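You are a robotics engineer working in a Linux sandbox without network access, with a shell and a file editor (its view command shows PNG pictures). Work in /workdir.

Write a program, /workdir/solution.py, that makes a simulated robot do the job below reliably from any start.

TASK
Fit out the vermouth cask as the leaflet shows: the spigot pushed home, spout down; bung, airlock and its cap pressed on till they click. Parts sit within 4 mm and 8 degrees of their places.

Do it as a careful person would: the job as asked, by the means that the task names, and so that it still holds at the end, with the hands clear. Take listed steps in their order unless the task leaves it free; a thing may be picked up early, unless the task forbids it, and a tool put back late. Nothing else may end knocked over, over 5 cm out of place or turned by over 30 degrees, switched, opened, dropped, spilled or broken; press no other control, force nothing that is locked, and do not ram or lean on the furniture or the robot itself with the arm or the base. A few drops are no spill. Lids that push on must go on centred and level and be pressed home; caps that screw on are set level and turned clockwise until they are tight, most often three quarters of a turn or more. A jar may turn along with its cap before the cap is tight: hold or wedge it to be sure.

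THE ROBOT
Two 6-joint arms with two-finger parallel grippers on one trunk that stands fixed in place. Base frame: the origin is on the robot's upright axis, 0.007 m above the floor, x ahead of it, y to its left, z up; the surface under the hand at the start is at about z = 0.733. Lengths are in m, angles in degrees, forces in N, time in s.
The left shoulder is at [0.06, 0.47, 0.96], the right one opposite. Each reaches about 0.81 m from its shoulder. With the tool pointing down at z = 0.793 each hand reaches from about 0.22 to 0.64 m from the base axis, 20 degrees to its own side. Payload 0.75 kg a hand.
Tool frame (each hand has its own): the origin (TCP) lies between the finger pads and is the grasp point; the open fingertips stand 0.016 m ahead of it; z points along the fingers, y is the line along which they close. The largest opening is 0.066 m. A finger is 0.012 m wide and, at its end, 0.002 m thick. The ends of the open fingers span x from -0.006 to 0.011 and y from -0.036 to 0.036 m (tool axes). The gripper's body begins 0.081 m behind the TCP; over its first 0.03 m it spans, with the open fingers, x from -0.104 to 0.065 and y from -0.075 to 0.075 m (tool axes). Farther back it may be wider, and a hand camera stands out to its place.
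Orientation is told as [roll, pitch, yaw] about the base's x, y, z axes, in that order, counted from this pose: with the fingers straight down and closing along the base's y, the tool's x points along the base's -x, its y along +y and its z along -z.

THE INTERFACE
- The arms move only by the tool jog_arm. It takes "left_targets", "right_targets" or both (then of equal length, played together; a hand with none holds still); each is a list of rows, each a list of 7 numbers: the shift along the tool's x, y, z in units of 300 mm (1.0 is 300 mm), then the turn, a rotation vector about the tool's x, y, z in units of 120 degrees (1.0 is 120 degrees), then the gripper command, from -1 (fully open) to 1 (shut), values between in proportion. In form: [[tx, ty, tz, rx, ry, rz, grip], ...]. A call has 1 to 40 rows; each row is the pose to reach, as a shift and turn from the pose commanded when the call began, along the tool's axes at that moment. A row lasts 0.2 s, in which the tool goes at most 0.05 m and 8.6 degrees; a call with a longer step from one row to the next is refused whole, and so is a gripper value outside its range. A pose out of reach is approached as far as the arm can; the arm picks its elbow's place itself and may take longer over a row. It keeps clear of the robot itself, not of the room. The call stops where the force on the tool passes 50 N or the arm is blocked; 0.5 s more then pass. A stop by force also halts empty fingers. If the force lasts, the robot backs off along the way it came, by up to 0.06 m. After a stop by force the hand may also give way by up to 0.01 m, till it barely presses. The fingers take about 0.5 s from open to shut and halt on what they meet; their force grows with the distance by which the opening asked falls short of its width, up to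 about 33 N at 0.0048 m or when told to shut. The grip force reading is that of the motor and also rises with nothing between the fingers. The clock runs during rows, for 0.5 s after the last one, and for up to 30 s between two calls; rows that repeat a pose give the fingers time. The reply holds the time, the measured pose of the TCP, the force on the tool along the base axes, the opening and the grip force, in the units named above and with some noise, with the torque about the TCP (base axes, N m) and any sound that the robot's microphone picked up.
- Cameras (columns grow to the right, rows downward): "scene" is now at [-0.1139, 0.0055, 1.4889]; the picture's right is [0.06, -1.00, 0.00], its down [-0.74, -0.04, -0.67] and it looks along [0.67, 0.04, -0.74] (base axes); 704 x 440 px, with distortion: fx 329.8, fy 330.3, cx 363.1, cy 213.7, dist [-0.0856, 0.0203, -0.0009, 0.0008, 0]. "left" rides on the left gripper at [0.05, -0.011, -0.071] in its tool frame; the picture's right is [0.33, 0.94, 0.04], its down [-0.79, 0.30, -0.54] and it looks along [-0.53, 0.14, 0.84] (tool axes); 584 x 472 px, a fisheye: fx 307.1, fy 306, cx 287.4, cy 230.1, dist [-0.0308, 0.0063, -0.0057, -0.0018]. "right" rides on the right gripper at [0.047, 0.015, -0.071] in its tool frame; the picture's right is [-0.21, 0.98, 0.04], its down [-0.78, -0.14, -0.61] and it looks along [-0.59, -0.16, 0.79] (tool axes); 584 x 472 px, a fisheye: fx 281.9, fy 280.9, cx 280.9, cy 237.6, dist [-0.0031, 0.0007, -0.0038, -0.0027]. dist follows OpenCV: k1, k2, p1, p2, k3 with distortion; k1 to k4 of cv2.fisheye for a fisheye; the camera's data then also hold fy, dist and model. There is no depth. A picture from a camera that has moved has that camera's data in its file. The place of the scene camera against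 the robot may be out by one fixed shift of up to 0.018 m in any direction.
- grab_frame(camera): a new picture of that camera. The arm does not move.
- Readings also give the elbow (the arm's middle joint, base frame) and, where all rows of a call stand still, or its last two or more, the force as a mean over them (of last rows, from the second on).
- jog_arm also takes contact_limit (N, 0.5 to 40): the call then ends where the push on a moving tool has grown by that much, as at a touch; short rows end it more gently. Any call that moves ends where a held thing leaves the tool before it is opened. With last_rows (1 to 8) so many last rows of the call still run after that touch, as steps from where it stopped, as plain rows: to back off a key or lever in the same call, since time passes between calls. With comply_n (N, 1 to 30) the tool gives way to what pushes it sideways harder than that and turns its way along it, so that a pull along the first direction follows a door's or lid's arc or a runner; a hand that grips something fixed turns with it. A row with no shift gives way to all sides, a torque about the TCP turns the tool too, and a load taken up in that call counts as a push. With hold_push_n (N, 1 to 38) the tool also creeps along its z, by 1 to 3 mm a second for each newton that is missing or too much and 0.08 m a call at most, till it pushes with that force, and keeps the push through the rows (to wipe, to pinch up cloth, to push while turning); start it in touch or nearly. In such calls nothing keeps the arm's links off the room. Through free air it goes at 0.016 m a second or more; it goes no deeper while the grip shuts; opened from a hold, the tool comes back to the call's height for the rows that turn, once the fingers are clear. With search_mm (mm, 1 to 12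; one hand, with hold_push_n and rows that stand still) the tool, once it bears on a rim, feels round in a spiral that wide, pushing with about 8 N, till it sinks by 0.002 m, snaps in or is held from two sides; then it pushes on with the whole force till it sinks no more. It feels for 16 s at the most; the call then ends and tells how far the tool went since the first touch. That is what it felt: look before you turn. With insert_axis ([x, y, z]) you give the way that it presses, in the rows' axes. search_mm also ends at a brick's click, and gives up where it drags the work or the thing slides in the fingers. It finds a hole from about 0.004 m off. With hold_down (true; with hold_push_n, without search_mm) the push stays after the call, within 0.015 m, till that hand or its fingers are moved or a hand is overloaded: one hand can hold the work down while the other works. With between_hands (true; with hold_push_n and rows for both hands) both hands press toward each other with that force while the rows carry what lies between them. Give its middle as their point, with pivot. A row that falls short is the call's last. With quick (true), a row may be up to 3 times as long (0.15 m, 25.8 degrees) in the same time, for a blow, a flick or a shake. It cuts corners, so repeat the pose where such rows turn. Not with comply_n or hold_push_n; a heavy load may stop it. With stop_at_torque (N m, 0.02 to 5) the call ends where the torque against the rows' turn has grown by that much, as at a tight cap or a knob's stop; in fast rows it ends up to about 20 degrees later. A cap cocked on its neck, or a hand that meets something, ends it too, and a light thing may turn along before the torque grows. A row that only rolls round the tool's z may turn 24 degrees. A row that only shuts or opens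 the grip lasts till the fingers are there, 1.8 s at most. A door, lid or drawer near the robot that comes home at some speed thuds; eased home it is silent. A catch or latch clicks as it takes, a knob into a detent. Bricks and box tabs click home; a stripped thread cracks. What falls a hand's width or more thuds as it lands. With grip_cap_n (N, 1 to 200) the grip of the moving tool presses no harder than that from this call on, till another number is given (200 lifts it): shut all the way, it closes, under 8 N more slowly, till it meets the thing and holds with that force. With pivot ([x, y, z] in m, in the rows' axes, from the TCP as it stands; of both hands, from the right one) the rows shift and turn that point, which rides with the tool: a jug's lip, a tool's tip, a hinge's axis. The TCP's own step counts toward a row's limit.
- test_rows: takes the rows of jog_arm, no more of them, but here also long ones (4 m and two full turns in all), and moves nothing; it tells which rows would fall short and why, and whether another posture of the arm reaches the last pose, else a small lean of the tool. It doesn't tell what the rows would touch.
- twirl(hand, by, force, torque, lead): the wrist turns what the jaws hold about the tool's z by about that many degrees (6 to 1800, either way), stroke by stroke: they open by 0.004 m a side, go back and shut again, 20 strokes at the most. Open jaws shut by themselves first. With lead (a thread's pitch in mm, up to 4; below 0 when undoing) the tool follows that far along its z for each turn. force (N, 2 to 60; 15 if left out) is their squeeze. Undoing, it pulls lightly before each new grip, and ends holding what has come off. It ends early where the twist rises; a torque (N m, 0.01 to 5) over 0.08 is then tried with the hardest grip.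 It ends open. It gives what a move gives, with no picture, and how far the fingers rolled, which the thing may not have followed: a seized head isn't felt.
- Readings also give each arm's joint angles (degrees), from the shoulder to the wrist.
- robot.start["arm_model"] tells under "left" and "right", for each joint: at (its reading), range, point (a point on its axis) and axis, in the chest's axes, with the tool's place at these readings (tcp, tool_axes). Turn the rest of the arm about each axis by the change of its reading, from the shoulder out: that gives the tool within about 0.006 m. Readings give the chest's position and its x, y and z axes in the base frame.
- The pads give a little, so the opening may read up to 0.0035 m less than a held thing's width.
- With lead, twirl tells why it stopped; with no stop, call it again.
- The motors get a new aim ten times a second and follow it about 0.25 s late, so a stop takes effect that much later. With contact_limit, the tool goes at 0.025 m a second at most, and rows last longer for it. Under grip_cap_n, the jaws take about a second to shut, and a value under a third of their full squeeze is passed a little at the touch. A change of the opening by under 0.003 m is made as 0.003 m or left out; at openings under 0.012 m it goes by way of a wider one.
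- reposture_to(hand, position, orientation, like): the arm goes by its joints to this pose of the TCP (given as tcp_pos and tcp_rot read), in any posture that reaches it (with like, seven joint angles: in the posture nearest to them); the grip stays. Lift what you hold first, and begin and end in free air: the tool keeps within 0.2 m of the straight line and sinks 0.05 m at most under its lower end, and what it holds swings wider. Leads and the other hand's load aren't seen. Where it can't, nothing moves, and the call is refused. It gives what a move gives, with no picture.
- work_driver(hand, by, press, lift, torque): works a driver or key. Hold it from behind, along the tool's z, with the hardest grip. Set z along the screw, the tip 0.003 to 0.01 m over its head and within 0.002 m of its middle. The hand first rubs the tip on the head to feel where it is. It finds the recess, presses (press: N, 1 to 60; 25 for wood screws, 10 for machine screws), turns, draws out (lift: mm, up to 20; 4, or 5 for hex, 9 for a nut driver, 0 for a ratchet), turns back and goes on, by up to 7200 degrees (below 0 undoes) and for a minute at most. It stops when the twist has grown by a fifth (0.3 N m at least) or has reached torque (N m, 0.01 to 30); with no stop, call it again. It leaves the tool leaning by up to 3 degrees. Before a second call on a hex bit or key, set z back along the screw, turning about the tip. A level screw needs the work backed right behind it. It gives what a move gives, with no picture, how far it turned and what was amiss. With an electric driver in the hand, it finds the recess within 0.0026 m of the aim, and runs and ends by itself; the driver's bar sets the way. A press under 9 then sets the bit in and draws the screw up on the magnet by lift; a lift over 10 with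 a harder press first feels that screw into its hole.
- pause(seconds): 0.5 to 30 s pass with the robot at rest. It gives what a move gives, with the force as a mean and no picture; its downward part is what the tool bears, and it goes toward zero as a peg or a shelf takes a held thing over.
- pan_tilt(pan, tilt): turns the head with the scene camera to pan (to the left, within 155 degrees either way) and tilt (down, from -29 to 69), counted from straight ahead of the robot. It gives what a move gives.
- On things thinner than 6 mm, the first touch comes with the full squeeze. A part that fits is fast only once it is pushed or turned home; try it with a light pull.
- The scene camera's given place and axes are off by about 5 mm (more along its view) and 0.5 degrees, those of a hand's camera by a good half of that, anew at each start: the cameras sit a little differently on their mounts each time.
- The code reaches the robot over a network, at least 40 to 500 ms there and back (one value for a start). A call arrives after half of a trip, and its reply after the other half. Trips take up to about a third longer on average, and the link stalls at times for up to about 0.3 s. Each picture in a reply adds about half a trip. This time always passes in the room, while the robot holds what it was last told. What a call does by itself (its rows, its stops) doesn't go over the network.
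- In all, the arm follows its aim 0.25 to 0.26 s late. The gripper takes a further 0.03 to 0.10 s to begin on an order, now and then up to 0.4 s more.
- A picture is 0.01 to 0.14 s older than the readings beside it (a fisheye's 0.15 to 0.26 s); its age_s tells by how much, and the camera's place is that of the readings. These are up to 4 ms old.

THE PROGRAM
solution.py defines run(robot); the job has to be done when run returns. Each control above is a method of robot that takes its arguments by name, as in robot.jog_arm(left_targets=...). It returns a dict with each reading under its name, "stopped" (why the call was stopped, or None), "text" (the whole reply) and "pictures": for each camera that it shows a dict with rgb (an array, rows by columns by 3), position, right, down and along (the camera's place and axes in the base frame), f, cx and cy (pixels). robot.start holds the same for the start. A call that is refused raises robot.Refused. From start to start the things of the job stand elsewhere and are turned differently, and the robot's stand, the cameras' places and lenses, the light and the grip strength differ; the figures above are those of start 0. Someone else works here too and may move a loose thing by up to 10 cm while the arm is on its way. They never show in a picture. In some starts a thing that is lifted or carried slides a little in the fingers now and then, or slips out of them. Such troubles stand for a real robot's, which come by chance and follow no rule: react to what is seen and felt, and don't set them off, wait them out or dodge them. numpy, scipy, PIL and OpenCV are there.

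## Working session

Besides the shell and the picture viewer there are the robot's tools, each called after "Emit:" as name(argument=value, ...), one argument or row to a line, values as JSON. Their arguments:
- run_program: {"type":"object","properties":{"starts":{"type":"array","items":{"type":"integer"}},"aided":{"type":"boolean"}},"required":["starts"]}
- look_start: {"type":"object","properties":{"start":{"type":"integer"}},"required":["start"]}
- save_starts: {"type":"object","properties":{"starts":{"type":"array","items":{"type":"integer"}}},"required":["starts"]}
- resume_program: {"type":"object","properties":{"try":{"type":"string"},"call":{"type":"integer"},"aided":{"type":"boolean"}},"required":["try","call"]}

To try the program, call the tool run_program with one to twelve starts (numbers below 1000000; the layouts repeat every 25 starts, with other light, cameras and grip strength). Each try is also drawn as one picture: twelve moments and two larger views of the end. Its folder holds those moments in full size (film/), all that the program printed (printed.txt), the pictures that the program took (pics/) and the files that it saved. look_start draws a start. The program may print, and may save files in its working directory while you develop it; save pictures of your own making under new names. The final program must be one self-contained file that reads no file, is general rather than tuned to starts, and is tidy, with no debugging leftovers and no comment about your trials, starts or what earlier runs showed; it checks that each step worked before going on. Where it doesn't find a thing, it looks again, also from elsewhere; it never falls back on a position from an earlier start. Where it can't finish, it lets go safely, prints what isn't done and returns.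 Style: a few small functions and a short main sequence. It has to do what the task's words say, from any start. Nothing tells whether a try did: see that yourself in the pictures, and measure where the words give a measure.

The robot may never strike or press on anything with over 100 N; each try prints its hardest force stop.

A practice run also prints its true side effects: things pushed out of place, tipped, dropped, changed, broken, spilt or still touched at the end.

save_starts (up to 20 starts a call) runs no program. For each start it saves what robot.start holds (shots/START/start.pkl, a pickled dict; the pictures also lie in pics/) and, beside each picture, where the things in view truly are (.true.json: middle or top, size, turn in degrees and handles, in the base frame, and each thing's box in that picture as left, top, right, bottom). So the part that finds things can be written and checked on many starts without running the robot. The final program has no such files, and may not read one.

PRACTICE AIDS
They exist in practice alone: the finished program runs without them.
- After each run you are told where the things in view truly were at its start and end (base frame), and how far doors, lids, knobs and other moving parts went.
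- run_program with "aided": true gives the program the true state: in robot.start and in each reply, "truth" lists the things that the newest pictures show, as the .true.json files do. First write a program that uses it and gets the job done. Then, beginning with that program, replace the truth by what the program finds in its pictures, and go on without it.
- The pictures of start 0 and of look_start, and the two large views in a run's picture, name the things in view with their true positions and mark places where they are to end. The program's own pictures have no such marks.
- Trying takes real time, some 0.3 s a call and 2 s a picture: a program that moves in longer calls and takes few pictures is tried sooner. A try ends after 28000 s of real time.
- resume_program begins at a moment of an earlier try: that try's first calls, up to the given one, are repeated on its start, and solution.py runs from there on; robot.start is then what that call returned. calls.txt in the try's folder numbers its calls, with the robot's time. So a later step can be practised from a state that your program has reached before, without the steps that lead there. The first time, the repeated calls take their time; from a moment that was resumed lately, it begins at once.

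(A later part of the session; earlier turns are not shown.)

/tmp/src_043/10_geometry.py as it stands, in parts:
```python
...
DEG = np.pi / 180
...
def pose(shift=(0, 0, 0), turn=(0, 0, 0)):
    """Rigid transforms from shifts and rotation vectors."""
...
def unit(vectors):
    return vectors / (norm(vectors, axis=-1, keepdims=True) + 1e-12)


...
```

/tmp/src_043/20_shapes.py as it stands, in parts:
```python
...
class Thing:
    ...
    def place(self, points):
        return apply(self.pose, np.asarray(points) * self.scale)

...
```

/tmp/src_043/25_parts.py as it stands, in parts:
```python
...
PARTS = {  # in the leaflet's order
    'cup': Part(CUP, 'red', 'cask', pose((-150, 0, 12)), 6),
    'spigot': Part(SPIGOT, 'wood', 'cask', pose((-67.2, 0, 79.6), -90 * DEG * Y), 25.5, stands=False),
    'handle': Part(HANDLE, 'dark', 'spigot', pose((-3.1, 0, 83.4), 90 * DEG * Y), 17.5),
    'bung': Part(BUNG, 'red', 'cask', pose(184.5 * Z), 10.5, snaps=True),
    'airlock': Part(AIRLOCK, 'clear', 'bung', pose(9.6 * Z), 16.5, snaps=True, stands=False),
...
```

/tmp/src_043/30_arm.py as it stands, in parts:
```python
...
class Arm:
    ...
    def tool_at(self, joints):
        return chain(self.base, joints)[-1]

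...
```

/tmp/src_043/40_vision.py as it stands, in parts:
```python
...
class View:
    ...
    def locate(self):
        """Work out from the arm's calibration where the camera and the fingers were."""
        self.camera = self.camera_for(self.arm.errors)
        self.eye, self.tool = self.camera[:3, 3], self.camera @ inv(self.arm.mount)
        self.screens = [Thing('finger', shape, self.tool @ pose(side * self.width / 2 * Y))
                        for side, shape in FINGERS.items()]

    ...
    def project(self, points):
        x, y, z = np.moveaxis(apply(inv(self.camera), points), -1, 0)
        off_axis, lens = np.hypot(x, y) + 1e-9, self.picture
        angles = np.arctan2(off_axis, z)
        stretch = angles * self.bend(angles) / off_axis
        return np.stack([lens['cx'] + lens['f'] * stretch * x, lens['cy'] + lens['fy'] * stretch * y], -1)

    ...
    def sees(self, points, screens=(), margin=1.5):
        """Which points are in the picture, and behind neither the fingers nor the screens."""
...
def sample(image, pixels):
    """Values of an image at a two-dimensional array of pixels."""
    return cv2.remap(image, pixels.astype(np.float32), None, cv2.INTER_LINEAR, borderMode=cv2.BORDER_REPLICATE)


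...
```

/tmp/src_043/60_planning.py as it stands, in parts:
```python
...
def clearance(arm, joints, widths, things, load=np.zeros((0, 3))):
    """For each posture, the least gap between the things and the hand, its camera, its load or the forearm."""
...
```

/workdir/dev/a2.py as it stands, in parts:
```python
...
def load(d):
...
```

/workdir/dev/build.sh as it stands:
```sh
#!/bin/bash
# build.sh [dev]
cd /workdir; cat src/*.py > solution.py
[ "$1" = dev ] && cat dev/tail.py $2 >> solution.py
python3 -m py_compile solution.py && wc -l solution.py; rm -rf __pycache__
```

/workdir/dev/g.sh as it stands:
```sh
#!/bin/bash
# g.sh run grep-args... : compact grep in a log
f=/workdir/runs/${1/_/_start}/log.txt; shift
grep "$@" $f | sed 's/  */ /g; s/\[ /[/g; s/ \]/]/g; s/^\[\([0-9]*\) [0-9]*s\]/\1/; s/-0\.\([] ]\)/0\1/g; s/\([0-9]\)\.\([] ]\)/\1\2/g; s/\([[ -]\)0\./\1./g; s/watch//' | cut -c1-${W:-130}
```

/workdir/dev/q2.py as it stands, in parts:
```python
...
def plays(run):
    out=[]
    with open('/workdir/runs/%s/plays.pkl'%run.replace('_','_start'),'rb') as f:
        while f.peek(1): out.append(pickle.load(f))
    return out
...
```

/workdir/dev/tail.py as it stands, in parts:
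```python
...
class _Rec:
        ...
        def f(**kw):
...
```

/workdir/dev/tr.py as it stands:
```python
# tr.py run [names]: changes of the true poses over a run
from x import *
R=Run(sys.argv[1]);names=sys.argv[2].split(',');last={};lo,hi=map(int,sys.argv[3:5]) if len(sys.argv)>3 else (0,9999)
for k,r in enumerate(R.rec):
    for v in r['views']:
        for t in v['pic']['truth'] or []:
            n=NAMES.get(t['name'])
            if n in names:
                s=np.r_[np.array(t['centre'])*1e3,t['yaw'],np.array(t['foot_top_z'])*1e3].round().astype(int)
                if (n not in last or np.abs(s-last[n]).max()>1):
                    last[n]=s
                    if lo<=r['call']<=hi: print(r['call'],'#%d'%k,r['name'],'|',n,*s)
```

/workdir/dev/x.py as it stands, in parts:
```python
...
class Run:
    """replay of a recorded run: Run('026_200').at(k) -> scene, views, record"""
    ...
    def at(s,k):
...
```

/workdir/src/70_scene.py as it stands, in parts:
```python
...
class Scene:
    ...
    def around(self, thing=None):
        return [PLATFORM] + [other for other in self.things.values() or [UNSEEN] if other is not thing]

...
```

Emit:
run_program(
  starts=[711,736,748,761,773,718,720,738],
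  aided=true,
)

```text
start 711: the program ran to its end; ended at 695 s after 341 calls; force stops 1, the hardest at 50 N; side effects: none; picture: runs/045_start711/film.png
truly, at the start (base frame, m): vermouth cask middle [0.394, 0.13, 0.833], turned -70.0 degrees; wooden spigot middle [0.411, 0.279, 0.75], turned -153.0 degrees; spigot handle middle [0.474, -0.044, 0.757], turned 176.0 degrees; copper drip cup middle [0.237, 0.408, 0.75], turned 155.0 degrees; airlock float middle [0.363, -0.057, 0.762], turned 43.0 degrees; bored bung middle [0.61, -0.171, 0.75], turned 125.0 degrees; airlock body middle [0.617, 0.165, 0.756], turned 126.0 degrees; airlock cap middle [0.406, -0.211, 0.75], turned -89.0 degrees; leaflet middle [0.524, 0.431, 0.873], turned -58.0 degrees; tap rest middle [0.311, 0.349, 0.757], turned -99.0 degrees
truly, at the end (base frame, m): vermouth cask middle [0.394, 0.13, 0.833], turned -70.0 degrees; wooden spigot middle [0.33, 0.107, 0.806], turned -70.0 degrees; spigot handle middle [0.297, 0.095, 0.828], turned 114.0 degrees; copper drip cup middle [0.298, 0.096, 0.762], turned 11.0 degrees; airlock float middle [0.437, 0.145, 0.98], turned 60.0 degrees; bored bung middle [0.437, 0.145, 0.932], turned 115.0 degrees; airlock body middle [0.437, 0.145, 0.961], turned 148.0 degrees; airlock cap middle [0.437, 0.145, 1.0], turned -97.0 degrees; tap rest middle [0.311, 0.349, 0.757], turned -99.0 degrees; leaflet middle [0.524, 0.431, 0.873], turned -58.0 degrees
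All parts are fitted.
airL _ cupL > spiL > spiL hanR > hanL bunR > ! airL > floL > capR > hanL | fitted 7 | real 981 cpu 174

start 736: the program ran to its end; ended at 177 s after 79 calls; force stops 0; side effects: none; picture: runs/045_start736/film.png
truly, at the start (base frame, m): vermouth cask middle [0.394, 0.13, 0.833], turned -70.0 degrees; wooden spigot middle [0.411, 0.279, 0.75], turned -140.0 degrees; spigot handle middle [0.474, -0.044, 0.757], turned 176.0 degrees; copper drip cup middle [0.237, 0.408, 0.75], turned 155.0 degrees; airlock float middle [0.363, -0.057, 0.762], turned 43.0 degrees; bored bung middle [0.61, -0.171, 0.75], turned 125.0 degrees; airlock cap middle [0.406, -0.211, 0.75], turned -89.0 degrees; tap rest middle [0.311, 0.349, 0.757], turned -99.0 degrees; leaflet middle [0.524, 0.431, 0.873], turned -58.0 degrees
truly, at the end (base frame, m): vermouth cask middle [0.372, 0.125, 0.833], turned -69.0 degrees; wooden spigot middle [0.411, 0.279, 0.75], turned -140.0 degrees; spigot handle middle [0.474, -0.044, 0.757], turned 176.0 degrees; copper drip cup middle [0.237, 0.408, 0.75], turned 155.0 degrees; airlock float middle [0.363, -0.057, 0.762], turned 43.0 degrees; bored bung middle [0.61, -0.171, 0.75], turned 125.0 degrees; airlock body middle [0.617, 0.165, 0.756], turned 126.0 degrees; airlock cap middle [0.406, -0.211, 0.75], turned -89.0 degrees; tap rest middle [0.311, 0.349, 0.757], turned -99.0 degrees; leaflet middle [0.524, 0.431, 0.873], turned -58.0 degrees
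 arm.push(force * way)
    ~~~~~~~~^^^^^^^^^^^^^
  File "solution.py", line 1552, in <lambda>
    w=lambda *a,**k:g(f,*a,**k)
                    ~^^^^^^^^^^
  File "solution.py", line 1586, in _
    f(a,force,*k);S=_ST['S'];t=a.load;_log('  push %.0f'%norm(force),'F',_force(a),*([twist(inv(nearest_alike(S.seat(t),t))@t.pose)/_D] if t else []),'w %.1f'%a.width)
                                                                                                              ~~~~~~^^^
  File "solution.py", line 1132, in seat
    part = PARTS[thing.name]
           ~~~~~^^^^^^^^^^^^
KeyError: 'cask'

casL | fitted 0 | real 564 cpu 120

start 748: the program ran to its end; ended at 227 s after 101 calls; force stops 0; side effects: none; picture: runs/045_start748/film.png
truly, at the start (base frame, m): vermouth cask middle [0.462, 0.053, 0.838], turned -91.0 degrees; wooden spigot middle [0.562, 0.164, 0.756], turned 175.0 degrees; spigot handle middle [0.448, -0.117, 0.763], turned 94.0 degrees; copper drip cup middle [0.503, -0.073, 0.757], turned -63.0 degrees; airlock float middle [0.374, -0.32, 0.768], turned 31.0 degrees; bored bung middle [0.389, -0.173, 0.756], turned -1.0 degrees; airlock body middle [0.637, -0.082, 0.762], turned 133.0 degrees; airlock cap middle [0.33, 0.171, 0.756], turned 48.0 degrees; tap rest middle [0.523, 0.294, 0.763], turned -81.0 degrees; leaflet middle [0.723, 0.211, 0.871], turned -85.0 degrees
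truly, at the end (base frame, m): vermouth cask middle [0.416, 0.056, 0.838], turned -91.0 degrees; wooden spigot middle [0.405, 0.284, 0.756], turned 168.0 degrees; spigot handle middle [0.448, -0.117, 0.763], turned 94.0 degrees; copper drip cup middle [0.503, -0.073, 0.757], turned -63.0 degrees; airlock float middle [0.374, -0.32, 0.768], turned 31.0 degrees; bored bung middle [0.389, -0.173, 0.756], turned -1.0 degrees; airlock body middle [0.637, -0.082, 0.762], turned 133.0 degrees; airlock cap middle [0.33, 0.171, 0.756], turned 48.0 degrees; tap rest middle [0.523, 0.294, 0.763], turned -81.0 degrees
 arm.push(force * way)
    ~~~~~~~~^^^^^^^^^^^^^
  File "solution.py", line 1552, in <lambda>
    w=lambda *a,**k:g(f,*a,**k)
                    ~^^^^^^^^^^
  File "solution.py", line 1586, in _
    f(a,force,*k);S=_ST['S'];t=a.load;_log('  push %.0f'%norm(force),'F',_force(a),*([twist(inv(nearest_alike(S.seat(t),t))@t.pose)/_D] if t else []),'w %.1f'%a.width)
                                                                                                              ~~~~~~^^^
  File "solution.py", line 1132, in seat
    part = PARTS[thing.name]
           ~~~~~^^^^^^^^^^^^
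KeyError: 'cask'

spiL _ casL | fitted 0 | real 612 cpu 127

start 761: the program ran to its end; ended at 182 s after 79 calls; force stops 0; side effects: none; picture: runs/045_start761/film.png
truly, at the start (base frame, m): vermouth cask middle [0.394, 0.13, 0.833], turned -70.0 degrees; wooden spigot middle [0.41, 0.274, 0.75], turned -141.0 degrees; spigot handle middle [0.474, -0.044, 0.757], turned 176.0 degrees; copper drip cup middle [0.237, 0.408, 0.75], turned 155.0 degrees; airlock float middle [0.363, -0.057, 0.762], turned 43.0 degrees; bored bung middle [0.61, -0.171, 0.75], turned 125.0 degrees; airlock cap middle [0.406, -0.211, 0.75], turned -89.0 degrees; tap rest middle [0.311, 0.349, 0.757], turned -99.0 degrees; leaflet middle [0.524, 0.431, 0.873], turned -58.0 degrees; fittings block middle [0.586, -0.045, 0.748], turned -71.0 degrees
truly, at the end (base frame, m): vermouth cask middle [0.364, 0.119, 0.833], turned -70.0 degrees; wooden spigot middle [0.41, 0.274, 0.75], turned -141.0 degrees; spigot handle middle [0.474, -0.044, 0.757], turned 176.0 degrees; copper drip cup middle [0.237, 0.408, 0.75], turned 155.0 degrees; airlock float middle [0.363, -0.057, 0.762], turned 43.0 degrees; bored bung middle [0.61, -0.171, 0.75], turned 125.0 degrees; airlock body middle [0.617, 0.165, 0.756], turned 126.0 degrees; airlock cap middle [0.406, -0.211, 0.75], turned -89.0 degrees; tap rest middle [0.311, 0.349, 0.757], turned -99.0 degrees; leaflet middle [0.524, 0.431, 0.873], turned -58.0 degrees
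 arm.push(force * way)
    ~~~~~~~~^^^^^^^^^^^^^
  File "solution.py", line 1552, in <lambda>
    w=lambda *a,**k:g(f,*a,**k)
                    ~^^^^^^^^^^
  File "solution.py", line 1586, in _
    f(a,force,*k);S=_ST['S'];t=a.load;_log('  push %.0f'%norm(force),'F',_force(a),*([twist(inv(nearest_alike(S.seat(t),t))@t.pose)/_D] if t else []),'w %.1f'%a.width)
                                                                                                              ~~~~~~^^^
  File "solution.py", line 1132, in seat
    part = PARTS[thing.name]
           ~~~~~^^^^^^^^^^^^
KeyError: 'cask'

casL | fitted 0 | real 571 cpu 120

start 773: the program ran to its end; ended at 192 s after 81 calls; force stops 0; side effects: none; picture: runs/045_start773/film.png
truly, at the start (base frame, m): vermouth cask middle [0.462, 0.053, 0.838], turned -91.0 degrees; wooden spigot middle [0.579, 0.176, 0.756], turned -178.0 degrees; spigot handle middle [0.448, -0.117, 0.763], turned 94.0 degrees; copper drip cup middle [0.503, -0.073, 0.757], turned -63.0 degrees; airlock float middle [0.374, -0.32, 0.768], turned 31.0 degrees; bored bung middle [0.389, -0.173, 0.756], turned -1.0 degrees; airlock body middle [0.637, -0.082, 0.762], turned 133.0 degrees; airlock cap middle [0.33, 0.171, 0.756], turned 48.0 degrees; fittings block middle [0.526, -0.218, 0.754], turned -84.0 degrees; tap rest middle [0.523, 0.294, 0.763], turned -81.0 degrees; leaflet middle [0.723, 0.211, 0.871], turned -85.0 degrees
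truly, at the end (base frame, m): vermouth cask middle [0.43, 0.055, 0.838], turned -91.0 degrees; wooden spigot middle [0.579, 0.176, 0.756], turned -178.0 degrees; spigot handle middle [0.448, -0.117, 0.763], turned 94.0 degrees; copper drip cup middle [0.503, -0.073, 0.757], turned -63.0 degrees; airlock float middle [0.374, -0.32, 0.768], turned 31.0 degrees; bored bung middle [0.389, -0.173, 0.756], turned -1.0 degrees; airlock body middle [0.637, -0.082, 0.762], turned 133.0 degrees; airlock cap middle [0.33, 0.171, 0.756], turned 48.0 degrees; tap rest middle [0.523, 0.294, 0.763], turned -81.0 degrees
 arm.push(force * way)
    ~~~~~~~~^^^^^^^^^^^^^
  File "solution.py", line 1552, in <lambda>
    w=lambda *a,**k:g(f,*a,**k)
                    ~^^^^^^^^^^
  File "solution.py", line 1586, in _
    f(a,force,*k);S=_ST['S'];t=a.load;_log('  push %.0f'%norm(force),'F',_force(a),*([twist(inv(nearest_alike(S.seat(t),t))@t.pose)/_D] if t else []),'w %.1f'%a.width)
                                                                                                              ~~~~~~^^^
  File "solution.py", line 1132, in seat
    part = PARTS[thing.name]
           ~~~~~^^^^^^^^^^^^
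KeyError: 'cask'

casL | fitted 0 | real 582 cpu 124

start 718: the program ran to its end; ended at 693 s after 300 calls; force stops 0; side effects: none; picture: runs/045_start718/film.png
truly, at the start (base frame, m): vermouth cask middle [0.397, -0.001, 0.839], turned -105.0 degrees; wooden spigot middle [0.572, 0.156, 0.753], turned -116.0 degrees; spigot handle middle [0.323, -0.2, 0.76], turned 22.0 degrees; copper drip cup middle [0.304, 0.171, 0.753], turned 22.0 degrees; airlock float middle [0.424, -0.119, 0.765], turned -146.0 degrees; bored bung middle [0.197, -0.171, 0.753], turned 79.0 degrees; airlock body middle [0.374, -0.383, 0.759], turned 126.0 degrees; airlock cap middle [0.266, -0.296, 0.753], turned -159.0 degrees; fittings block middle [0.428, -0.254, 0.751], turned -136.0 degrees; tap rest middle [0.438, 0.254, 0.76], turned -147.0 degrees
truly, at the end (base frame, m): vermouth cask middle [0.396, -0.003, 0.839], turned -105.0 degrees; wooden spigot middle [0.328, 0.015, 0.811], turned -105.0 degrees; spigot handle middle [0.292, 0.024, 0.834], turned 76.0 degrees; copper drip cup middle [0.294, 0.025, 0.765], turned 173.0 degrees; airlock float middle [0.441, -0.014, 0.99], turned 174.0 degrees; bored bung middle [0.441, -0.015, 0.94], turned -75.0 degrees; airlock body middle [0.441, -0.015, 0.97], turned -96.0 degrees; airlock cap middle [0.441, -0.015, 1.01], turned 116.0 degrees; fittings block middle [0.428, -0.254, 0.751], turned -136.0 degrees; tap rest middle [0.438, 0.254, 0.76], turned -147.0 degrees
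All parts are fitted.
cupL > spiL > spiL hanR > bunR > airR > floR > capR > hanL | fitted 7 | real 950 cpu 151

start 720: the program ran to its end; ended at 777 s after 374 calls; force stops 0; side effects: none; picture: runs/045_start720/film.png
truly, at the start (base frame, m): vermouth cask middle [0.393, 0.057, 0.837], turned -94.0 degrees; wooden spigot middle [0.378, 0.329, 0.748], turned -94.0 degrees; spigot handle middle [0.525, -0.132, 0.755], turned -19.0 degrees; copper drip cup middle [0.337, -0.216, 0.748], turned 145.0 degrees; airlock float middle [0.372, -0.102, 0.761], turned -106.0 degrees; bored bung middle [0.351, -0.292, 0.748], turned 86.0 degrees; airlock body middle [0.299, -0.113, 0.754], turned -142.0 degrees; airlock cap middle [0.523, 0.218, 0.748], turned 86.0 degrees; fittings block middle [0.443, -0.179, 0.746], turned -94.0 degrees; tap rest middle [0.423, 0.247, 0.756], turned -127.0 degrees
truly, at the end (base frame, m): vermouth cask middle [0.393, 0.057, 0.837], turned -94.0 degrees; wooden spigot middle [0.321, 0.061, 0.808], turned -94.0 degrees; spigot handle middle [0.283, 0.064, 0.832], turned -93.0 degrees; copper drip cup middle [0.284, 0.064, 0.761], turned 168.0 degrees; airlock float middle [0.441, 0.054, 0.994], turned -58.0 degrees; bored bung middle [0.441, 0.054, 0.942], turned 73.0 degrees; airlock body middle [0.441, 0.054, 0.974], turned -101.0 degrees; airlock cap middle [0.441, 0.054, 1.015], turned 42.0 degrees; tap rest middle [0.423, 0.247, 0.756], turned -127.0 degrees; fittings block middle [0.443, -0.179, 0.746], turned -94.0 degrees
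Looking again, because the cap is not where it should be
All parts are fitted.
cupR > spiL > spiL hanR > bunR > airR > floR > capL ! capL > hanL | fitted 7 | real 1010 cpu 175

start 738: the program ran to its end; ended at 191 s after 80 calls; force stops 0; side effects: none; picture: runs/045_start738/film.png
truly, at the start (base frame, m): vermouth cask middle [0.426, 0.184, 0.838], turned -95.0 degrees; wooden spigot middle [0.5, 0.359, 0.75], turned 72.0 degrees; spigot handle middle [0.559, -0.174, 0.757], turned 12.0 degrees; copper drip cup middle [0.25, 0.43, 0.75], turned -131.0 degrees; airlock float middle [0.614, 0.116, 0.763], turned -139.0 degrees; bored bung middle [0.441, 0.012, 0.75], turned -49.0 degrees; airlock body middle [0.452, -0.067, 0.756], turned 125.0 degrees; airlock cap middle [0.33, 0.02, 0.75], turned 37.0 degrees; fittings block middle [0.559, -0.051, 0.748], turned -78.0 degrees; tap rest middle [0.444, 0.432, 0.758], turned -85.0 degrees
truly, at the end (base frame, m): vermouth cask middle [0.354, 0.194, 0.838], turned -95.0 degrees; wooden spigot middle [0.5, 0.359, 0.75], turned 72.0 degrees; spigot handle middle [0.559, -0.174, 0.757], turned 12.0 degrees; copper drip cup middle [0.25, 0.43, 0.75], turned -131.0 degrees; airlock float middle [0.614, 0.116, 0.763], turned -139.0 degrees; bored bung middle [0.441, 0.012, 0.75], turned -49.0 degrees; airlock body middle [0.452, -0.067, 0.756], turned 125.0 degrees; airlock cap middle [0.33, 0.02, 0.75], turned 37.0 degrees; tap rest middle [0.444, 0.432, 0.758], turned -85.0 degrees
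 arm.push(force * way)
    ~~~~~~~~^^^^^^^^^^^^^
  File "solution.py", line 1552, in <lambda>
    w=lambda *a,**k:g(f,*a,**k)
                    ~^^^^^^^^^^
  File "solution.py", line 1586, in _
    f(a,force,*k);S=_ST['S'];t=a.load;_log('  push %.0f'%norm(force),'F',_force(a),*([twist(inv(nearest_alike(S.seat(t),t))@t.pose)/_D] if t else []),'w %.1f'%a.width)
                                                                                                              ~~~~~~^^^
  File "solution.py", line 1132, in seat
    part = PARTS[thing.name]
           ~~~~~^^^^^^^^^^^^
KeyError: 'cask'

casL | fitted 0 | real 590 cpu 121
```

```bash
cd /workdir/dev; sed -i 's|@t.pose)/_D\] if t else \[\])|@t.pose)/_D] if t and t.name in PARTS else [t.pose[:3,3]] if t else [])|' tail.py; grep -c "t.name in PARTS else" tail.py; ./build.sh dev
```

```text
1
1603 solution.py
```

Emit:
run_program(
  starts=[736,748,761,773,738],
  aided=true,
)

```text
start 736: the program ran to its end; ended at 888 s after 446 calls; force stops 0; side effects: none; picture: runs/046_start736/film.png
truly, at the start (base frame, m): vermouth cask middle [0.394, 0.13, 0.833], turned -70.0 degrees; wooden spigot middle [0.411, 0.279, 0.75], turned -140.0 degrees; spigot handle middle [0.474, -0.044, 0.757], turned 176.0 degrees; copper drip cup middle [0.237, 0.408, 0.75], turned 155.0 degrees; airlock float middle [0.363, -0.057, 0.762], turned 43.0 degrees; bored bung middle [0.61, -0.171, 0.75], turned 125.0 degrees; airlock cap middle [0.406, -0.211, 0.75], turned -89.0 degrees; tap rest middle [0.311, 0.349, 0.757], turned -99.0 degrees; leaflet middle [0.524, 0.431, 0.873], turned -58.0 degrees
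truly, at the end (base frame, m): vermouth cask middle [0.393, 0.132, 0.833], turned -70.0 degrees; wooden spigot middle [0.328, 0.109, 0.806], turned -70.0 degrees; spigot handle middle [0.295, 0.096, 0.828], turned 110.0 degrees; copper drip cup middle [0.296, 0.096, 0.762], turned 11.0 degrees; bored bung middle [0.435, 0.148, 0.932], turned 105.0 degrees; airlock body middle [0.435, 0.148, 0.961], turned -168.0 degrees; airlock cap middle [0.435, 0.148, 1.0], turned 24.0 degrees; tap rest middle [0.311, 0.349, 0.757], turned -99.0 degrees; leaflet middle [0.524, 0.431, 0.873], turned -58.0 degrees
Looking again, because the left arm fell short
All parts are fitted.
casL airL ! casL airL _ casL cupL > spiL > spiL hanR > bunR > airL > floL > capR > hanL | fitted 7 | real 932 cpu 176

start 748: the program ran to its end; ended at 993 s after 479 calls; force stops 1, the hardest at 50 N; side effects: none; picture: runs/046_start748/film.png
truly, at the start (base frame, m): vermouth cask middle [0.462, 0.053, 0.838], turned -91.0 degrees; wooden spigot middle [0.562, 0.164, 0.756], turned 175.0 degrees; spigot handle middle [0.448, -0.117, 0.763], turned 94.0 degrees; copper drip cup middle [0.503, -0.073, 0.757], turned -63.0 degrees; airlock float middle [0.374, -0.32, 0.768], turned 31.0 degrees; bored bung middle [0.389, -0.173, 0.756], turned -1.0 degrees; airlock body middle [0.637, -0.082, 0.762], turned 133.0 degrees; airlock cap middle [0.33, 0.171, 0.756], turned 48.0 degrees; tap rest middle [0.523, 0.294, 0.763], turned -81.0 degrees; leaflet middle [0.723, 0.211, 0.871], turned -85.0 degrees
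truly, at the end (base frame, m): vermouth cask middle [0.462, 0.057, 0.838], turned -90.0 degrees; wooden spigot middle [0.396, 0.056, 0.811], turned -90.0 degrees; spigot handle middle [0.361, 0.056, 0.833], turned 92.0 degrees; copper drip cup middle [0.361, 0.056, 0.768], turned -104.0 degrees; airlock float middle [0.507, 0.058, 0.981], turned -5.0 degrees; bored bung middle [0.506, 0.057, 0.933], turned -45.0 degrees; airlock body middle [0.506, 0.057, 0.962], turned -59.0 degrees; airlock cap middle [0.506, 0.057, 0.999], turned 103.0 degrees; tap rest middle [0.523, 0.294, 0.763], turned -81.0 degrees
Looking again, because the spigot is not where it should be
All parts are fitted.
spiL _ casL airR _ casL cupR > spiL ! spiL > hanR > bunR > ! bunL airR > floR > floL capL > hanL | fitted 7 | real 1029 cpu 202

start 761: the program ran to its end; ended at 738 s after 364 calls; force stops 1, the hardest at 50 N; side effects: none; picture: runs/046_start761/film.png
truly, at the start (base frame, m): vermouth cask middle [0.394, 0.13, 0.833], turned -70.0 degrees; wooden spigot middle [0.41, 0.274, 0.75], turned -141.0 degrees; spigot handle middle [0.474, -0.044, 0.757], turned 176.0 degrees; copper drip cup middle [0.237, 0.408, 0.75], turned 155.0 degrees; airlock float middle [0.363, -0.057, 0.762], turned 43.0 degrees; bored bung middle [0.61, -0.171, 0.75], turned 125.0 degrees; airlock cap middle [0.406, -0.211, 0.75], turned -89.0 degrees; tap rest middle [0.311, 0.349, 0.757], turned -99.0 degrees; leaflet middle [0.524, 0.431, 0.873], turned -58.0 degrees; fittings block middle [0.586, -0.045, 0.748], turned -71.0 degrees
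truly, at the end (base frame, m): vermouth cask middle [0.399, 0.134, 0.833], turned -69.0 degrees; wooden spigot middle [0.335, 0.11, 0.806], turned -69.0 degrees; spigot handle middle [0.301, 0.097, 0.828], turned 110.0 degrees; copper drip cup middle [0.301, 0.099, 0.762], turned 57.0 degrees; airlock float middle [0.443, 0.15, 0.98], turned 59.0 degrees; bored bung middle [0.441, 0.15, 0.932], turned 121.0 degrees; airlock body middle [0.441, 0.15, 0.961], turned 157.0 degrees; airlock cap middle [0.441, 0.15, 1.0], turned -99.0 degrees; tap rest middle [0.311, 0.349, 0.757], turned -99.0 degrees; leaflet middle [0.524, 0.431, 0.873], turned -58.0 degrees
All parts are fitted.
casL airL _ casL cupL > spiL > spiL hanR > bunR > ! airL > floL > capR > hanL | fitted 7 | real 824 cpu 147

start 773: the program ran to its end; ended at 790 s after 385 calls; force stops 0; side effects: none; picture: runs/046_start773/film.png
truly, at the start (base frame, m): vermouth cask middle [0.462, 0.053, 0.838], turned -91.0 degrees; wooden spigot middle [0.579, 0.176, 0.756], turned -178.0 degrees; spigot handle middle [0.448, -0.117, 0.763], turned 94.0 degrees; copper drip cup middle [0.503, -0.073, 0.757], turned -63.0 degrees; airlock float middle [0.374, -0.32, 0.768], turned 31.0 degrees; bored bung middle [0.389, -0.173, 0.756], turned -1.0 degrees; airlock body middle [0.637, -0.082, 0.762], turned 133.0 degrees; airlock cap middle [0.33, 0.171, 0.756], turned 48.0 degrees; fittings block middle [0.526, -0.218, 0.754], turned -84.0 degrees; tap rest middle [0.523, 0.294, 0.763], turned -81.0 degrees; leaflet middle [0.723, 0.211, 0.871], turned -85.0 degrees
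truly, at the end (base frame, m): vermouth cask middle [0.467, 0.059, 0.838], turned -90.0 degrees; wooden spigot middle [0.401, 0.059, 0.811], turned -90.0 degrees; spigot handle middle [0.367, 0.059, 0.833], turned 89.0 degrees; copper drip cup middle [0.367, 0.058, 0.768], turned -94.0 degrees; airlock float middle [0.512, 0.058, 0.981], turned 117.0 degrees; bored bung middle [0.511, 0.058, 0.933], turned -103.0 degrees; airlock body middle [0.511, 0.058, 0.962], turned -60.0 degrees; airlock cap middle [0.511, 0.058, 0.999], turned 99.0 degrees; tap rest middle [0.523, 0.294, 0.763], turned -81.0 degrees
All parts are fitted.
casL airR _ casL cupR > spiL > spiL hanR > bunR > airR > floR > capL > hanL hanL hanL | fitted 7 | real 856 cpu 159

start 738: the program ran to its end; ended at 975 s after 493 calls; force stops 1, the hardest at 50 N; side effects: none; picture: runs/046_start738/film.png
truly, at the start (base frame, m): vermouth cask middle [0.426, 0.184, 0.838], turned -95.0 degrees; wooden spigot middle [0.5, 0.359, 0.75], turned 72.0 degrees; spigot handle middle [0.559, -0.174, 0.757], turned 12.0 degrees; copper drip cup middle [0.25, 0.43, 0.75], turned -131.0 degrees; airlock float middle [0.614, 0.116, 0.763], turned -139.0 degrees; bored bung middle [0.441, 0.012, 0.75], turned -49.0 degrees; airlock body middle [0.452, -0.067, 0.756], turned 125.0 degrees; airlock cap middle [0.33, 0.02, 0.75], turned 37.0 degrees; fittings block middle [0.559, -0.051, 0.748], turned -78.0 degrees; tap rest middle [0.444, 0.432, 0.758], turned -85.0 degrees
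truly, at the end (base frame, m): vermouth cask middle [0.427, 0.187, 0.838], turned -94.0 degrees; wooden spigot middle [0.355, 0.192, 0.81], turned -94.0 degrees; spigot handle middle [0.318, 0.195, 0.833], turned 87.0 degrees; copper drip cup middle [0.32, 0.194, 0.763], turned 50.0 degrees; airlock float middle [0.476, 0.184, 0.994], turned -95.0 degrees; bored bung middle [0.474, 0.184, 0.942], turned -52.0 degrees; airlock body middle [0.474, 0.184, 0.973], turned -121.0 degrees; airlock cap middle [0.474, 0.184, 1.014], turned 71.0 degrees; tap rest middle [0.444, 0.432, 0.758], turned -85.0 degrees
Looking again, because stopped in row 13 (left hand): the force on the tool passed its limit at 50 N (the readings are from after the stop); the commanded pose is now the measured one
All parts are fitted.
casL floL ! casL floL _ casL cupL > spiL > spiL hanR > bunL > airR > airL airL floL > capL > hanL | fitted 7 | real 1029 cpu 175
```

```bash
cd /workdir/dev; ./g.sh 046_736 -B6 -A1 SETBACK; echo; ./g.sh 046_738 -B7 -A1 SETBACK; echo; ./g.sh 046_738 -A48 "INSERT.* airlock" | grep -v " cask "; echo; tail -22 ../runs/046_start773/log.txt | sed 's/  */ /g' | cut -c1-150
```

```text
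74 push 3 F [16.4 -1.8 -.2] [410.3 136.6 736] w 37.2
75 push 4 F [10 7.2 -4.2] [410.3 136.7 736] w 37.2
76 push 5 F [5.8 1.5 -4.8] [394.8 124.6 735.7] w 37.0
80 settle 4 [-5.5 -10.6 -.3 .5 -.4 .9] F [-13.2 4.2 -2.2]
84 cask [.78] [-.4 .6 .1 .4 -.6 .6]
84 VISIT#4 airlock left cost 2.7 tilt 21 h 51 w 37.3 at [596 186 755] q [-30 60 44 -1 55 24]
88 SETBACK the left arm fell short ['visit', 'travel', 'move', 'follow'] [52.2, 65.9]
144 survey#5

70 width 39.4
74 push 2 F [11.6 -1.2 -1.3] [410.2 186.6 739.6] w 39.4
75 push 3 F [5.8 2.4 -2.2] [404.8 185.1 739.5] w 39.4
79 settle 4 [-1.1 -.2 -1.7 0 0 -.1] F [4.9 -1.7 14.2]
83 cask [.82] [-.7 -.2 -1.8 -.1 0 -.4]
83 VISIT#4 float left cost 2.3 tilt 30 h 25 w 26.0 at [619 110 737] q [-28 59 49 -21 49 -138]
86 TEXT jog_arm ['stopped in row 13 (left hand): the force on the tool passed its limit at 50 N (the readings are from after the s
87 SETBACK stopped in row 13 (left hand): the force on the tool passed its limit at 50 N (the readings are from after the stop); t
149 survey#5

361 INSERT#54 airlock right cost 5.5 tilt 90 h 54 w 39.5 at [481 180 940] q [53 54 48 123 22 55]
366 #55 airlock hand [.63, .63] [-.7 .4 0 -.4 .5 1.9] misfit [-.9 .6 28.8 1.7 .9 .3]
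368 #56 airlock hand [.63, .64] [-.2 -.1 .3 0 0 -.2] misfit [.7 .1 26 -.2 -.6 0]
369 settle 1 [-.8 .8 -.5 -.4 -.1 -.1] F [3 4.9 5]
371 #57 airlock hand [.67, .67] [.2 0 0 0 0 -.1] misfit [.2 .1 7.1 .2 .1 -.4]
373 push 6 F [-1.6 -3.2 4.8] [-.7 -.2 .8 -.2 .1 -.2] w 38.1
374 push 12 F [0 -.7 11] [-.5 -.2 .5 .1 .2 -.3] w 38.1
375 push 18 F [-4.3 -5.7 17.4] [-.9 -.3 .3 -.1 .4 -.1] w 38.1
376 push 24 F [9.4 17.1 18.7] [-1.4 -1.3 -5 -.4 .6 .4] w 37.8
377 push 0 F [-8.3 -11.6 1.4] [-2.2 -.5 -3.3 -.3 .5 0] w 37.5
381 #58 airlock seat [.59, .58, .56] [2.5 1.1 3.8 .4 -.6 .2] misfit [.3 .7 .4 .1 0 .2]
381 VISIT#59 airlock left cost .7 tilt 20 h 54 w 39.5 at [479 181 940] q [-39 18 79 12 67 143]
391 #60 airlock seat [.77, .76, .51] [.5 -1.5 2.8 -1.4 -.5 .5] misfit [.8 -.8 3.2 -1.3 -.5 -.3]
393 settle 1 [0 -.1 .6 .1 .2 -.1] F [1.3 -2.2 6.1]
394 width 38.1
395 #61 airlock hand [.74, .78] [.2 -.6 .4 -.4 -1.1 -.2] misfit [.3 -.3 2.9 -1.2 .7 -.3]
397 push 6 F [1.8 -.9 5.6] [.4 .2 2.9 -.2 -.2 .1] w 38.1
398 push 12 F [6.5 -6.2 15.4] [.4 .3 2.7 -.3 -.1 0] w 38.1
399 push 18 F [10 -8.5 20.6] [.3 .5 2.8 -.3 -.2 0] w 38.1
400 push 24 F [11.6 -9.5 27.4] [-.6 1.4 1.9 -.2 -.1 .1] w 38.3
401 push 30 F [3.7 -2.6 25.6] [-2.3 2.5 .7 .1 .3 .2] w 38.3
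402 push 36 F [7.5 -6 28.6] [-4.6 4.5 -8.2 .9 .9 .3] w 38.3
403 push 0 F [-7.2 5.9 -8.4] [-4.4 3.5 -6.4 .9 .7 .1] w 38.3
407 #62 airlock seat [.43, .44, .46] [3.6 -3.2 6.4 -1.2 .1 .2] misfit [-.7 .2 -.1 -.3 .8 .3]
407 VISIT#63 airlock left cost .7 tilt 20 h 54 w 39.5 at [480 180 939] q [-40 19 78 12 67 142]
411 #64 airlock seat [.76, .76, .5] [-.4 -1.1 2.9 -.7 .3 .5] misfit [-1.1 -.8 2.8 -1 1 -.2]
413 settle 1 [-.6 .7 .4 -.2 0 -.1] F [1.4 -1.9 6.2]
414 width 38.3
415 #65 airlock hand [.65, .71] [.3 -.3 .5 .3 -.4 .1] misfit [-.7 -.3 2.4 -.5 1.2 -.2]
417 push 6 F [3.5 -2.7 6.7] [.3 -.2 2.1 -.1 -.2 0] w 38.3
418 push 12 F [9 -8.1 14.9] [.2 .2 2.4 -.1 -.1 0] w 38.3
419 push 18 F [5.3 -3.5 17.7] [0 1 2 -.2 -.1 .2] w 38.3
420 push 24 F [11.3 -9.2 27.7] [-.1 1.8 1.4 0 -.1 0] w 38.3
421 TEXT jog_arm ['heard: snap']
421 push 30 F [10.5 -7.5 28.2] [-.6 2.1 -1 0 -.1 .2] w 38.3
422 push 0 F [-12.6 10.8 -11.4] [-1.3 1.6 -1.3 .2 .2 .1] w 38.1
426 #66 airlock seat [.76, .76, .64] [-.7 1 3.4 1.5 1.7 -.4] misfit [-2 2.6 2.1 1.8 1.9 -.3]
426 VISIT#67 float left cost 1.6 tilt 10 h 51 w 9.4 at [356 334 738] q [-19 11 125 -14 46 100]
431 #68 float table [.66, .64] [.8 -.7 .1 0 0 .1]
433 settle 1 [-.6 -.4 .4 -.1 .3 -.3] F [3.2 0 5.9]

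[353 724s] cask [0.87] [-0.1 0. 0.1 0. -0. -0.1]
[353 724s] watch#67 cap seat [0.79, 0.78, 0.74] [-0.6 -0. -1.5 -0.1 -0. -0.6] misfit [ 0.2 -0.1 0. 0. 0.2 -0.3]
[353 724s] VISIT#68 handle left cost 1.1 tilt 2 h 30 w 32.1 at [368. 58. 818.] q [-55. 38. 71. 1. 72. 125.]
[360 746s] cask [0.74] [ 0.3 0.5 -0. -0. 0.1 0.1]
[360 746s] watch#69 spigot seat [0.52, 0.54, 0.38] [ 0.8 0.2 1.6 -0.6 -2.7 3.2] misfit [ 0.9 -0.1 1.4 -0.8 -2.5 1.4]
[360 746s] watch#70 handle seat [0.53, 0.69, 0.53] [-0.4 0.7 -0.8 -5.6 0.7 2.8] misfit [-0.7 0.5 -0.8 -5.5 0.8 2.9]
[360 746s] VISIT#71 handle left cost 1.2 tilt 5 h 30 w 32.1 at [368. 59. 815.] q [-55. 35. 78. 2. 65. 126.]
[364 751s] cask [0.68] [ 0.1 -0. 0. 0. -0. -0. ]
[364 751s] watch#72 spigot seat [0.52, 0.54, 0.38] [ 0.4 -0.1 0. -0.1 -0.6 -6.8] misfit [ 1.3 -0.2 1.5 -0.7 -3.2 -5.3]
[364 751s] watch#73 handle seat [0.61, 0.69, 0.67] [-0. -0.5 0.7 5.3 -0.9 -0.8] misfit [-0.7 0.1 -0. -0.2 -0.1 2.1]
[364 751s] VISIT#74 handle left cost 1.1 tilt 6 h 30 w 32.1 at [368. 59. 815.] q [-57. 39. 70. 6. 73. 122.]
[368 757s] cask [0.7] [ 0.2 -0.7 0.1 0. 0. -0.3]
[368 757s] watch#75 spigot seat [0.52, 0.51, 0.4] [ 0.1 0.6 0.1 0.7 0.6 -0.1] misfit [ 1.5 0.4 1.6 0.1 -2.7 -5.4]
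[368 757s] watch#76 handle seat [0.67, 0.68, 0.65] [-0.1 0. -0. 0.2 -0. -0.5] misfit [-0.7 0.1 -0. -0. -0.1 1.6]
[370 761s] settle 1 [-0.5 0.9 0.3 0.1 -0.1 0.2] F [ 1.8 -3.8 5.6]
[371 763s] width 31.3
[372 763s] watch#77 handle hand [0.59, 0.61] [ 0.4 0.2 0.6 -0. -0.3 -0. ] misfit [-1. 0.4 -0.7 0. -0.4 1.6]
[377 771s] settle 3 [-0.5 0.4 0.8 -0. -0. 0.1] F [-11. 14.2 0.9]
[381 776s] cask [0.69] [-0.6 0. -0.1 -0.1 0.1 0.1]
[381 776s] watch#78 spigot seat [0.5, 0.5, 0.45] [-0.6 0.2 0.2 0. -0.2 -0.2] misfit [-0.6 0.2 0.2 0. -0.2 -0.2]
[381 776s] watch#79 handle seat [0.59, 0.66, 0.57] [ 0.8 -0.5 1.3 -0. 0.1 -0.8] misfit [-0.2 -0.1 -0. 0. 0. -0.9]
[385 790s] END casL airR _ casL cupR > spiL > spiL hanR > bunR > airR > floR > capL > hanL hanL hanL fitted 7
```

```bash
cd /workdir/dev; cat > pl.py <<'E'
# pl.py run k call0 call1: plays between the calls, with clearance to each thing as of record k
from x import *
R=Run(sys.argv[1]);k,c0,c1=map(int,sys.argv[2:5]);S,V,r=R.at(k);P=[]
with open(R.d+'/plays.pkl','rb') as f:
    while f.peek(1): P.append(pickle.load(f))
for p in P:
    if c0<=p['call']<=c1:
        a=S.arms[p['side']=='right'];print('call',p['call'],p['side'],p['by'][-3:],'q0',((p['q0']+p['off'])/DEG).round(),'end q',((p['q']+p['off'])/DEG).round(1),'tool',a.tool_at(p['q']+p['off'])[:3,3].round(),'F',p['F'])
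        if len(p['aims'])>3:
          for i,q in enumerate(p['aims']+p['off']):
            g={t.name:clearance(a,q[None],a.width,[t])[0] for t in S.around()};n=min(g,key=g.get)
            print('  ',i+1,(q/DEG).round(),a.tool_at(q)[:3,3].round(),n,'%.0f'%g[n])
E
python pl.py 046_738 4 84 87; python tr.py 046_738 cask,leaflet,float 0 200;  python pl.py 046_736 4 85 88; python tr.py 046_736 cask,leaflet,airlock 0 200
```

```text
call 84 left ['carry', 'visit', 'set_grip'] q0 [ -40.   19.   79.   -0.   83. -124.] end q [ -39.7   18.7   78.3   -0.    83.6 -124.1] tool [404. 185. 991.] F [-0.5  1.  -8.1]
call 87 left ['travel', 'move', 'follow'] q0 [ -40.   19.   78.    0.   84. -124.] end q [ -30.1   48.3   53.9  -16.3   58.6 -136.6] tool [576. 117. 873.] F [ 8.3 -5.4  1.7]
   1 [ -41.   16.   77.    0.   84. -125.] [ 399.  180. 1017.] platform 34
   2 [ -41.   16.   77.   -0.   85. -126.] [ 394.  175. 1020.] platform 34
   3 [ -42.   18.   76.   -0.   85. -127.] [ 392.  167. 1011.] platform 34
   4 [ -42.   20.   74.   -1.   84. -129.] [ 399.  154. 1003.] platform 34
   5 [ -41.   24.   70.   -4.   80. -131.] [425. 139. 989.] cask 32
   6 [ -39.   28.   67.   -6.   77. -132.] [448. 128. 975.] cask 32
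   7 [ -38.   32.   64.   -8.   74. -133.] [471. 119. 961.] platform 34
   8 [ -36.   36.   61.  -10.   70. -134.] [500. 113. 941.] cask 31
   9 [ -34.   40.   58.  -12.   66. -135.] [529. 109. 922.] cask 27
   10 [ -32.   44.   55.  -14.   62. -136.] [554. 109. 903.] cask 19
   11 [ -30.   48.   53.  -16.   59. -137.] [578. 112. 884.] cask 16
   12 [ -28.   52.   51.  -19.   53. -137.] [605. 119. 857.] cask 10
   13 [ -27.   54.   53.  -21.   50. -136.] [611. 127. 835.] cask 12
   14 [ -27.   54.   55.  -22.   48. -135.] [611. 131. 825.] cask 11
   15 [ -27.   50.   57.  -23.   46. -134.] [615. 131. 849.] cask 12
   16 [ -27.   50.   59.  -23.   44. -134.] [612. 134. 844.] cask 9
60 #0 None | cask 426 184 838 -95 736 940
60 #0 None | float 614 116 763 -139 736 789
60 #0 None | leaflet 675 387 862 -77 736 988
149 #5 None | cask 427 207 838 -95 736 940
174 #10 float | cask 350 191 838 -96 736 940
186 #12 float | float 346 336 801 -172 774 827
193 #13 float | float 347 336 763 -172 736 789
call 85 left ['carry', 'visit', 'set_grip'] q0 [-46.  27.  67.   0.  87.  26.] end q [-45.6  27.2  66.6   0.1  86.6  25.8] tool [404. 128. 984.] F [ 10.  -10.7  -1.1]
call 87 left ['travel', 'move', 'follow'] q0 [-46.  27.  67.   0.  87.  26.] end q [-32.2  50.1  52.4  -2.7  49.6  20.6] tool [613. 122. 869.] F [ 23.4 -27.5  19.9]
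   1 [-45.  28.  63.   0.  88.  26.] [411. 126. 995.] platform 34
   2 [-45.  29.  60.   0.  90.  26.] [ 416.  124. 1000.] platform 34
   3 [-45.  31.  57.   0.  92.  27.] [ 423.  122. 1006.] platform 34
   4 [-44.  33.  53.   0.  94.  27.] [ 432.  119. 1009.] platform 34
   5 [-43.  35.  49.  -0.  94.  27.] [ 446.  117. 1007.] platform 34
   6 [-42.  38.  46.  -0.  91.  27.] [470. 112. 995.] platform 34
   7 [-40.  42.  43.  -0.  87.  26.] [501. 110. 970.] platform 34
   8 [-39.  45.  43.  -0.  83.  26.] [520. 110. 954.] platform 34
   9 [-37.  47.  42.  -0.  80.  25.] [538. 112. 937.] cask 32
   10 [-36.  49.  41.  -0.  76.  25.] [556. 114. 919.] cask 28
   11 [-35.  51.  41.  -1.  72.  25.] [573. 117. 902.] cask 26
   12 [-34.  53.  42.  -1.  69.  24.] [585. 122. 884.] cask 20
   13 [-33.  54.  42.  -1.  65.  24.] [596. 127. 867.] cask 28
   14 [-32.  56.  44.  -1.  60.  24.] [611. 135. 846.] cask 23
   15 [-31.  56.  46.  -1.  57.  24.] [617. 141. 832.] leaflet 18
   16 [-31.  54.  48.  -1.  55.  24.] [622. 143. 851.] leaflet 19
   17 [-30.  53.  50.  -1.  53.  24.] [622. 146. 851.] leaflet 15
   18 [-30.  52.  52.  -1.  52.  25.] [621. 149. 847.] leaflet 12
   19 [-30.  52.  53.  -1.  51.  25.] [619. 152. 843.] leaflet 9
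60 #0 None | cask 394 130 833 -70 737 930
60 #0 None | leaflet 524 431 873 -58 737 1010
60 #0 None | airlock 617 165 756 126 737 774
144 #5 None | cask 408 118 833 -71 737 930
169 #10 airlock | cask 362 118 833 -70 737 930
179 #12 airlock | airlock 328 455 789 -15 770 809
185 #13 airlock | airlock 331 457 756 22 733 779
```

```bash
cd /workdir/dev; cat > lf.py <<'E'
from x import *
ims=[]
for n in sys.argv[1:]:
    R=Run(n);S,_,_=R.at(1);_,V,_=R.at(0);L=S.things['leaflet']
    for v in V: v.arm.errors=S.arms[v.arm.side=='right'].errors;v.locate()
    u,w=np.meshgrid(np.linspace(-212,212,480),np.linspace(1,0,345));P=L.place(np.stack([u,153*w,4+264*w],-1).reshape(-1,3))
    v=max(V,key=lambda v:v.sees(P[::97],[S.things['cask']]).mean()**3*abs(unit(v.eye-L.middle)@(L.pose[:3,:3]@[0,-.866,.5]))/norm(v.eye-L.middle))
    im=sample(v.picture['rgb'],v.project(P).reshape(345,480,2))[...,::-1].copy();cv2.putText(im,n,(380,14),0,.5,(0,0,255),1);ims.append(im)
cv2.imwrite('v.jpg',np.vstack([np.hstack(ims[i:i+3]) for i in range(0,len(ims),3)]))
E
python lf.py 044_700 044_701 044_703 044_705 044_706 044_707 044_710 044_712 046_748
```

```text
(no output)
```

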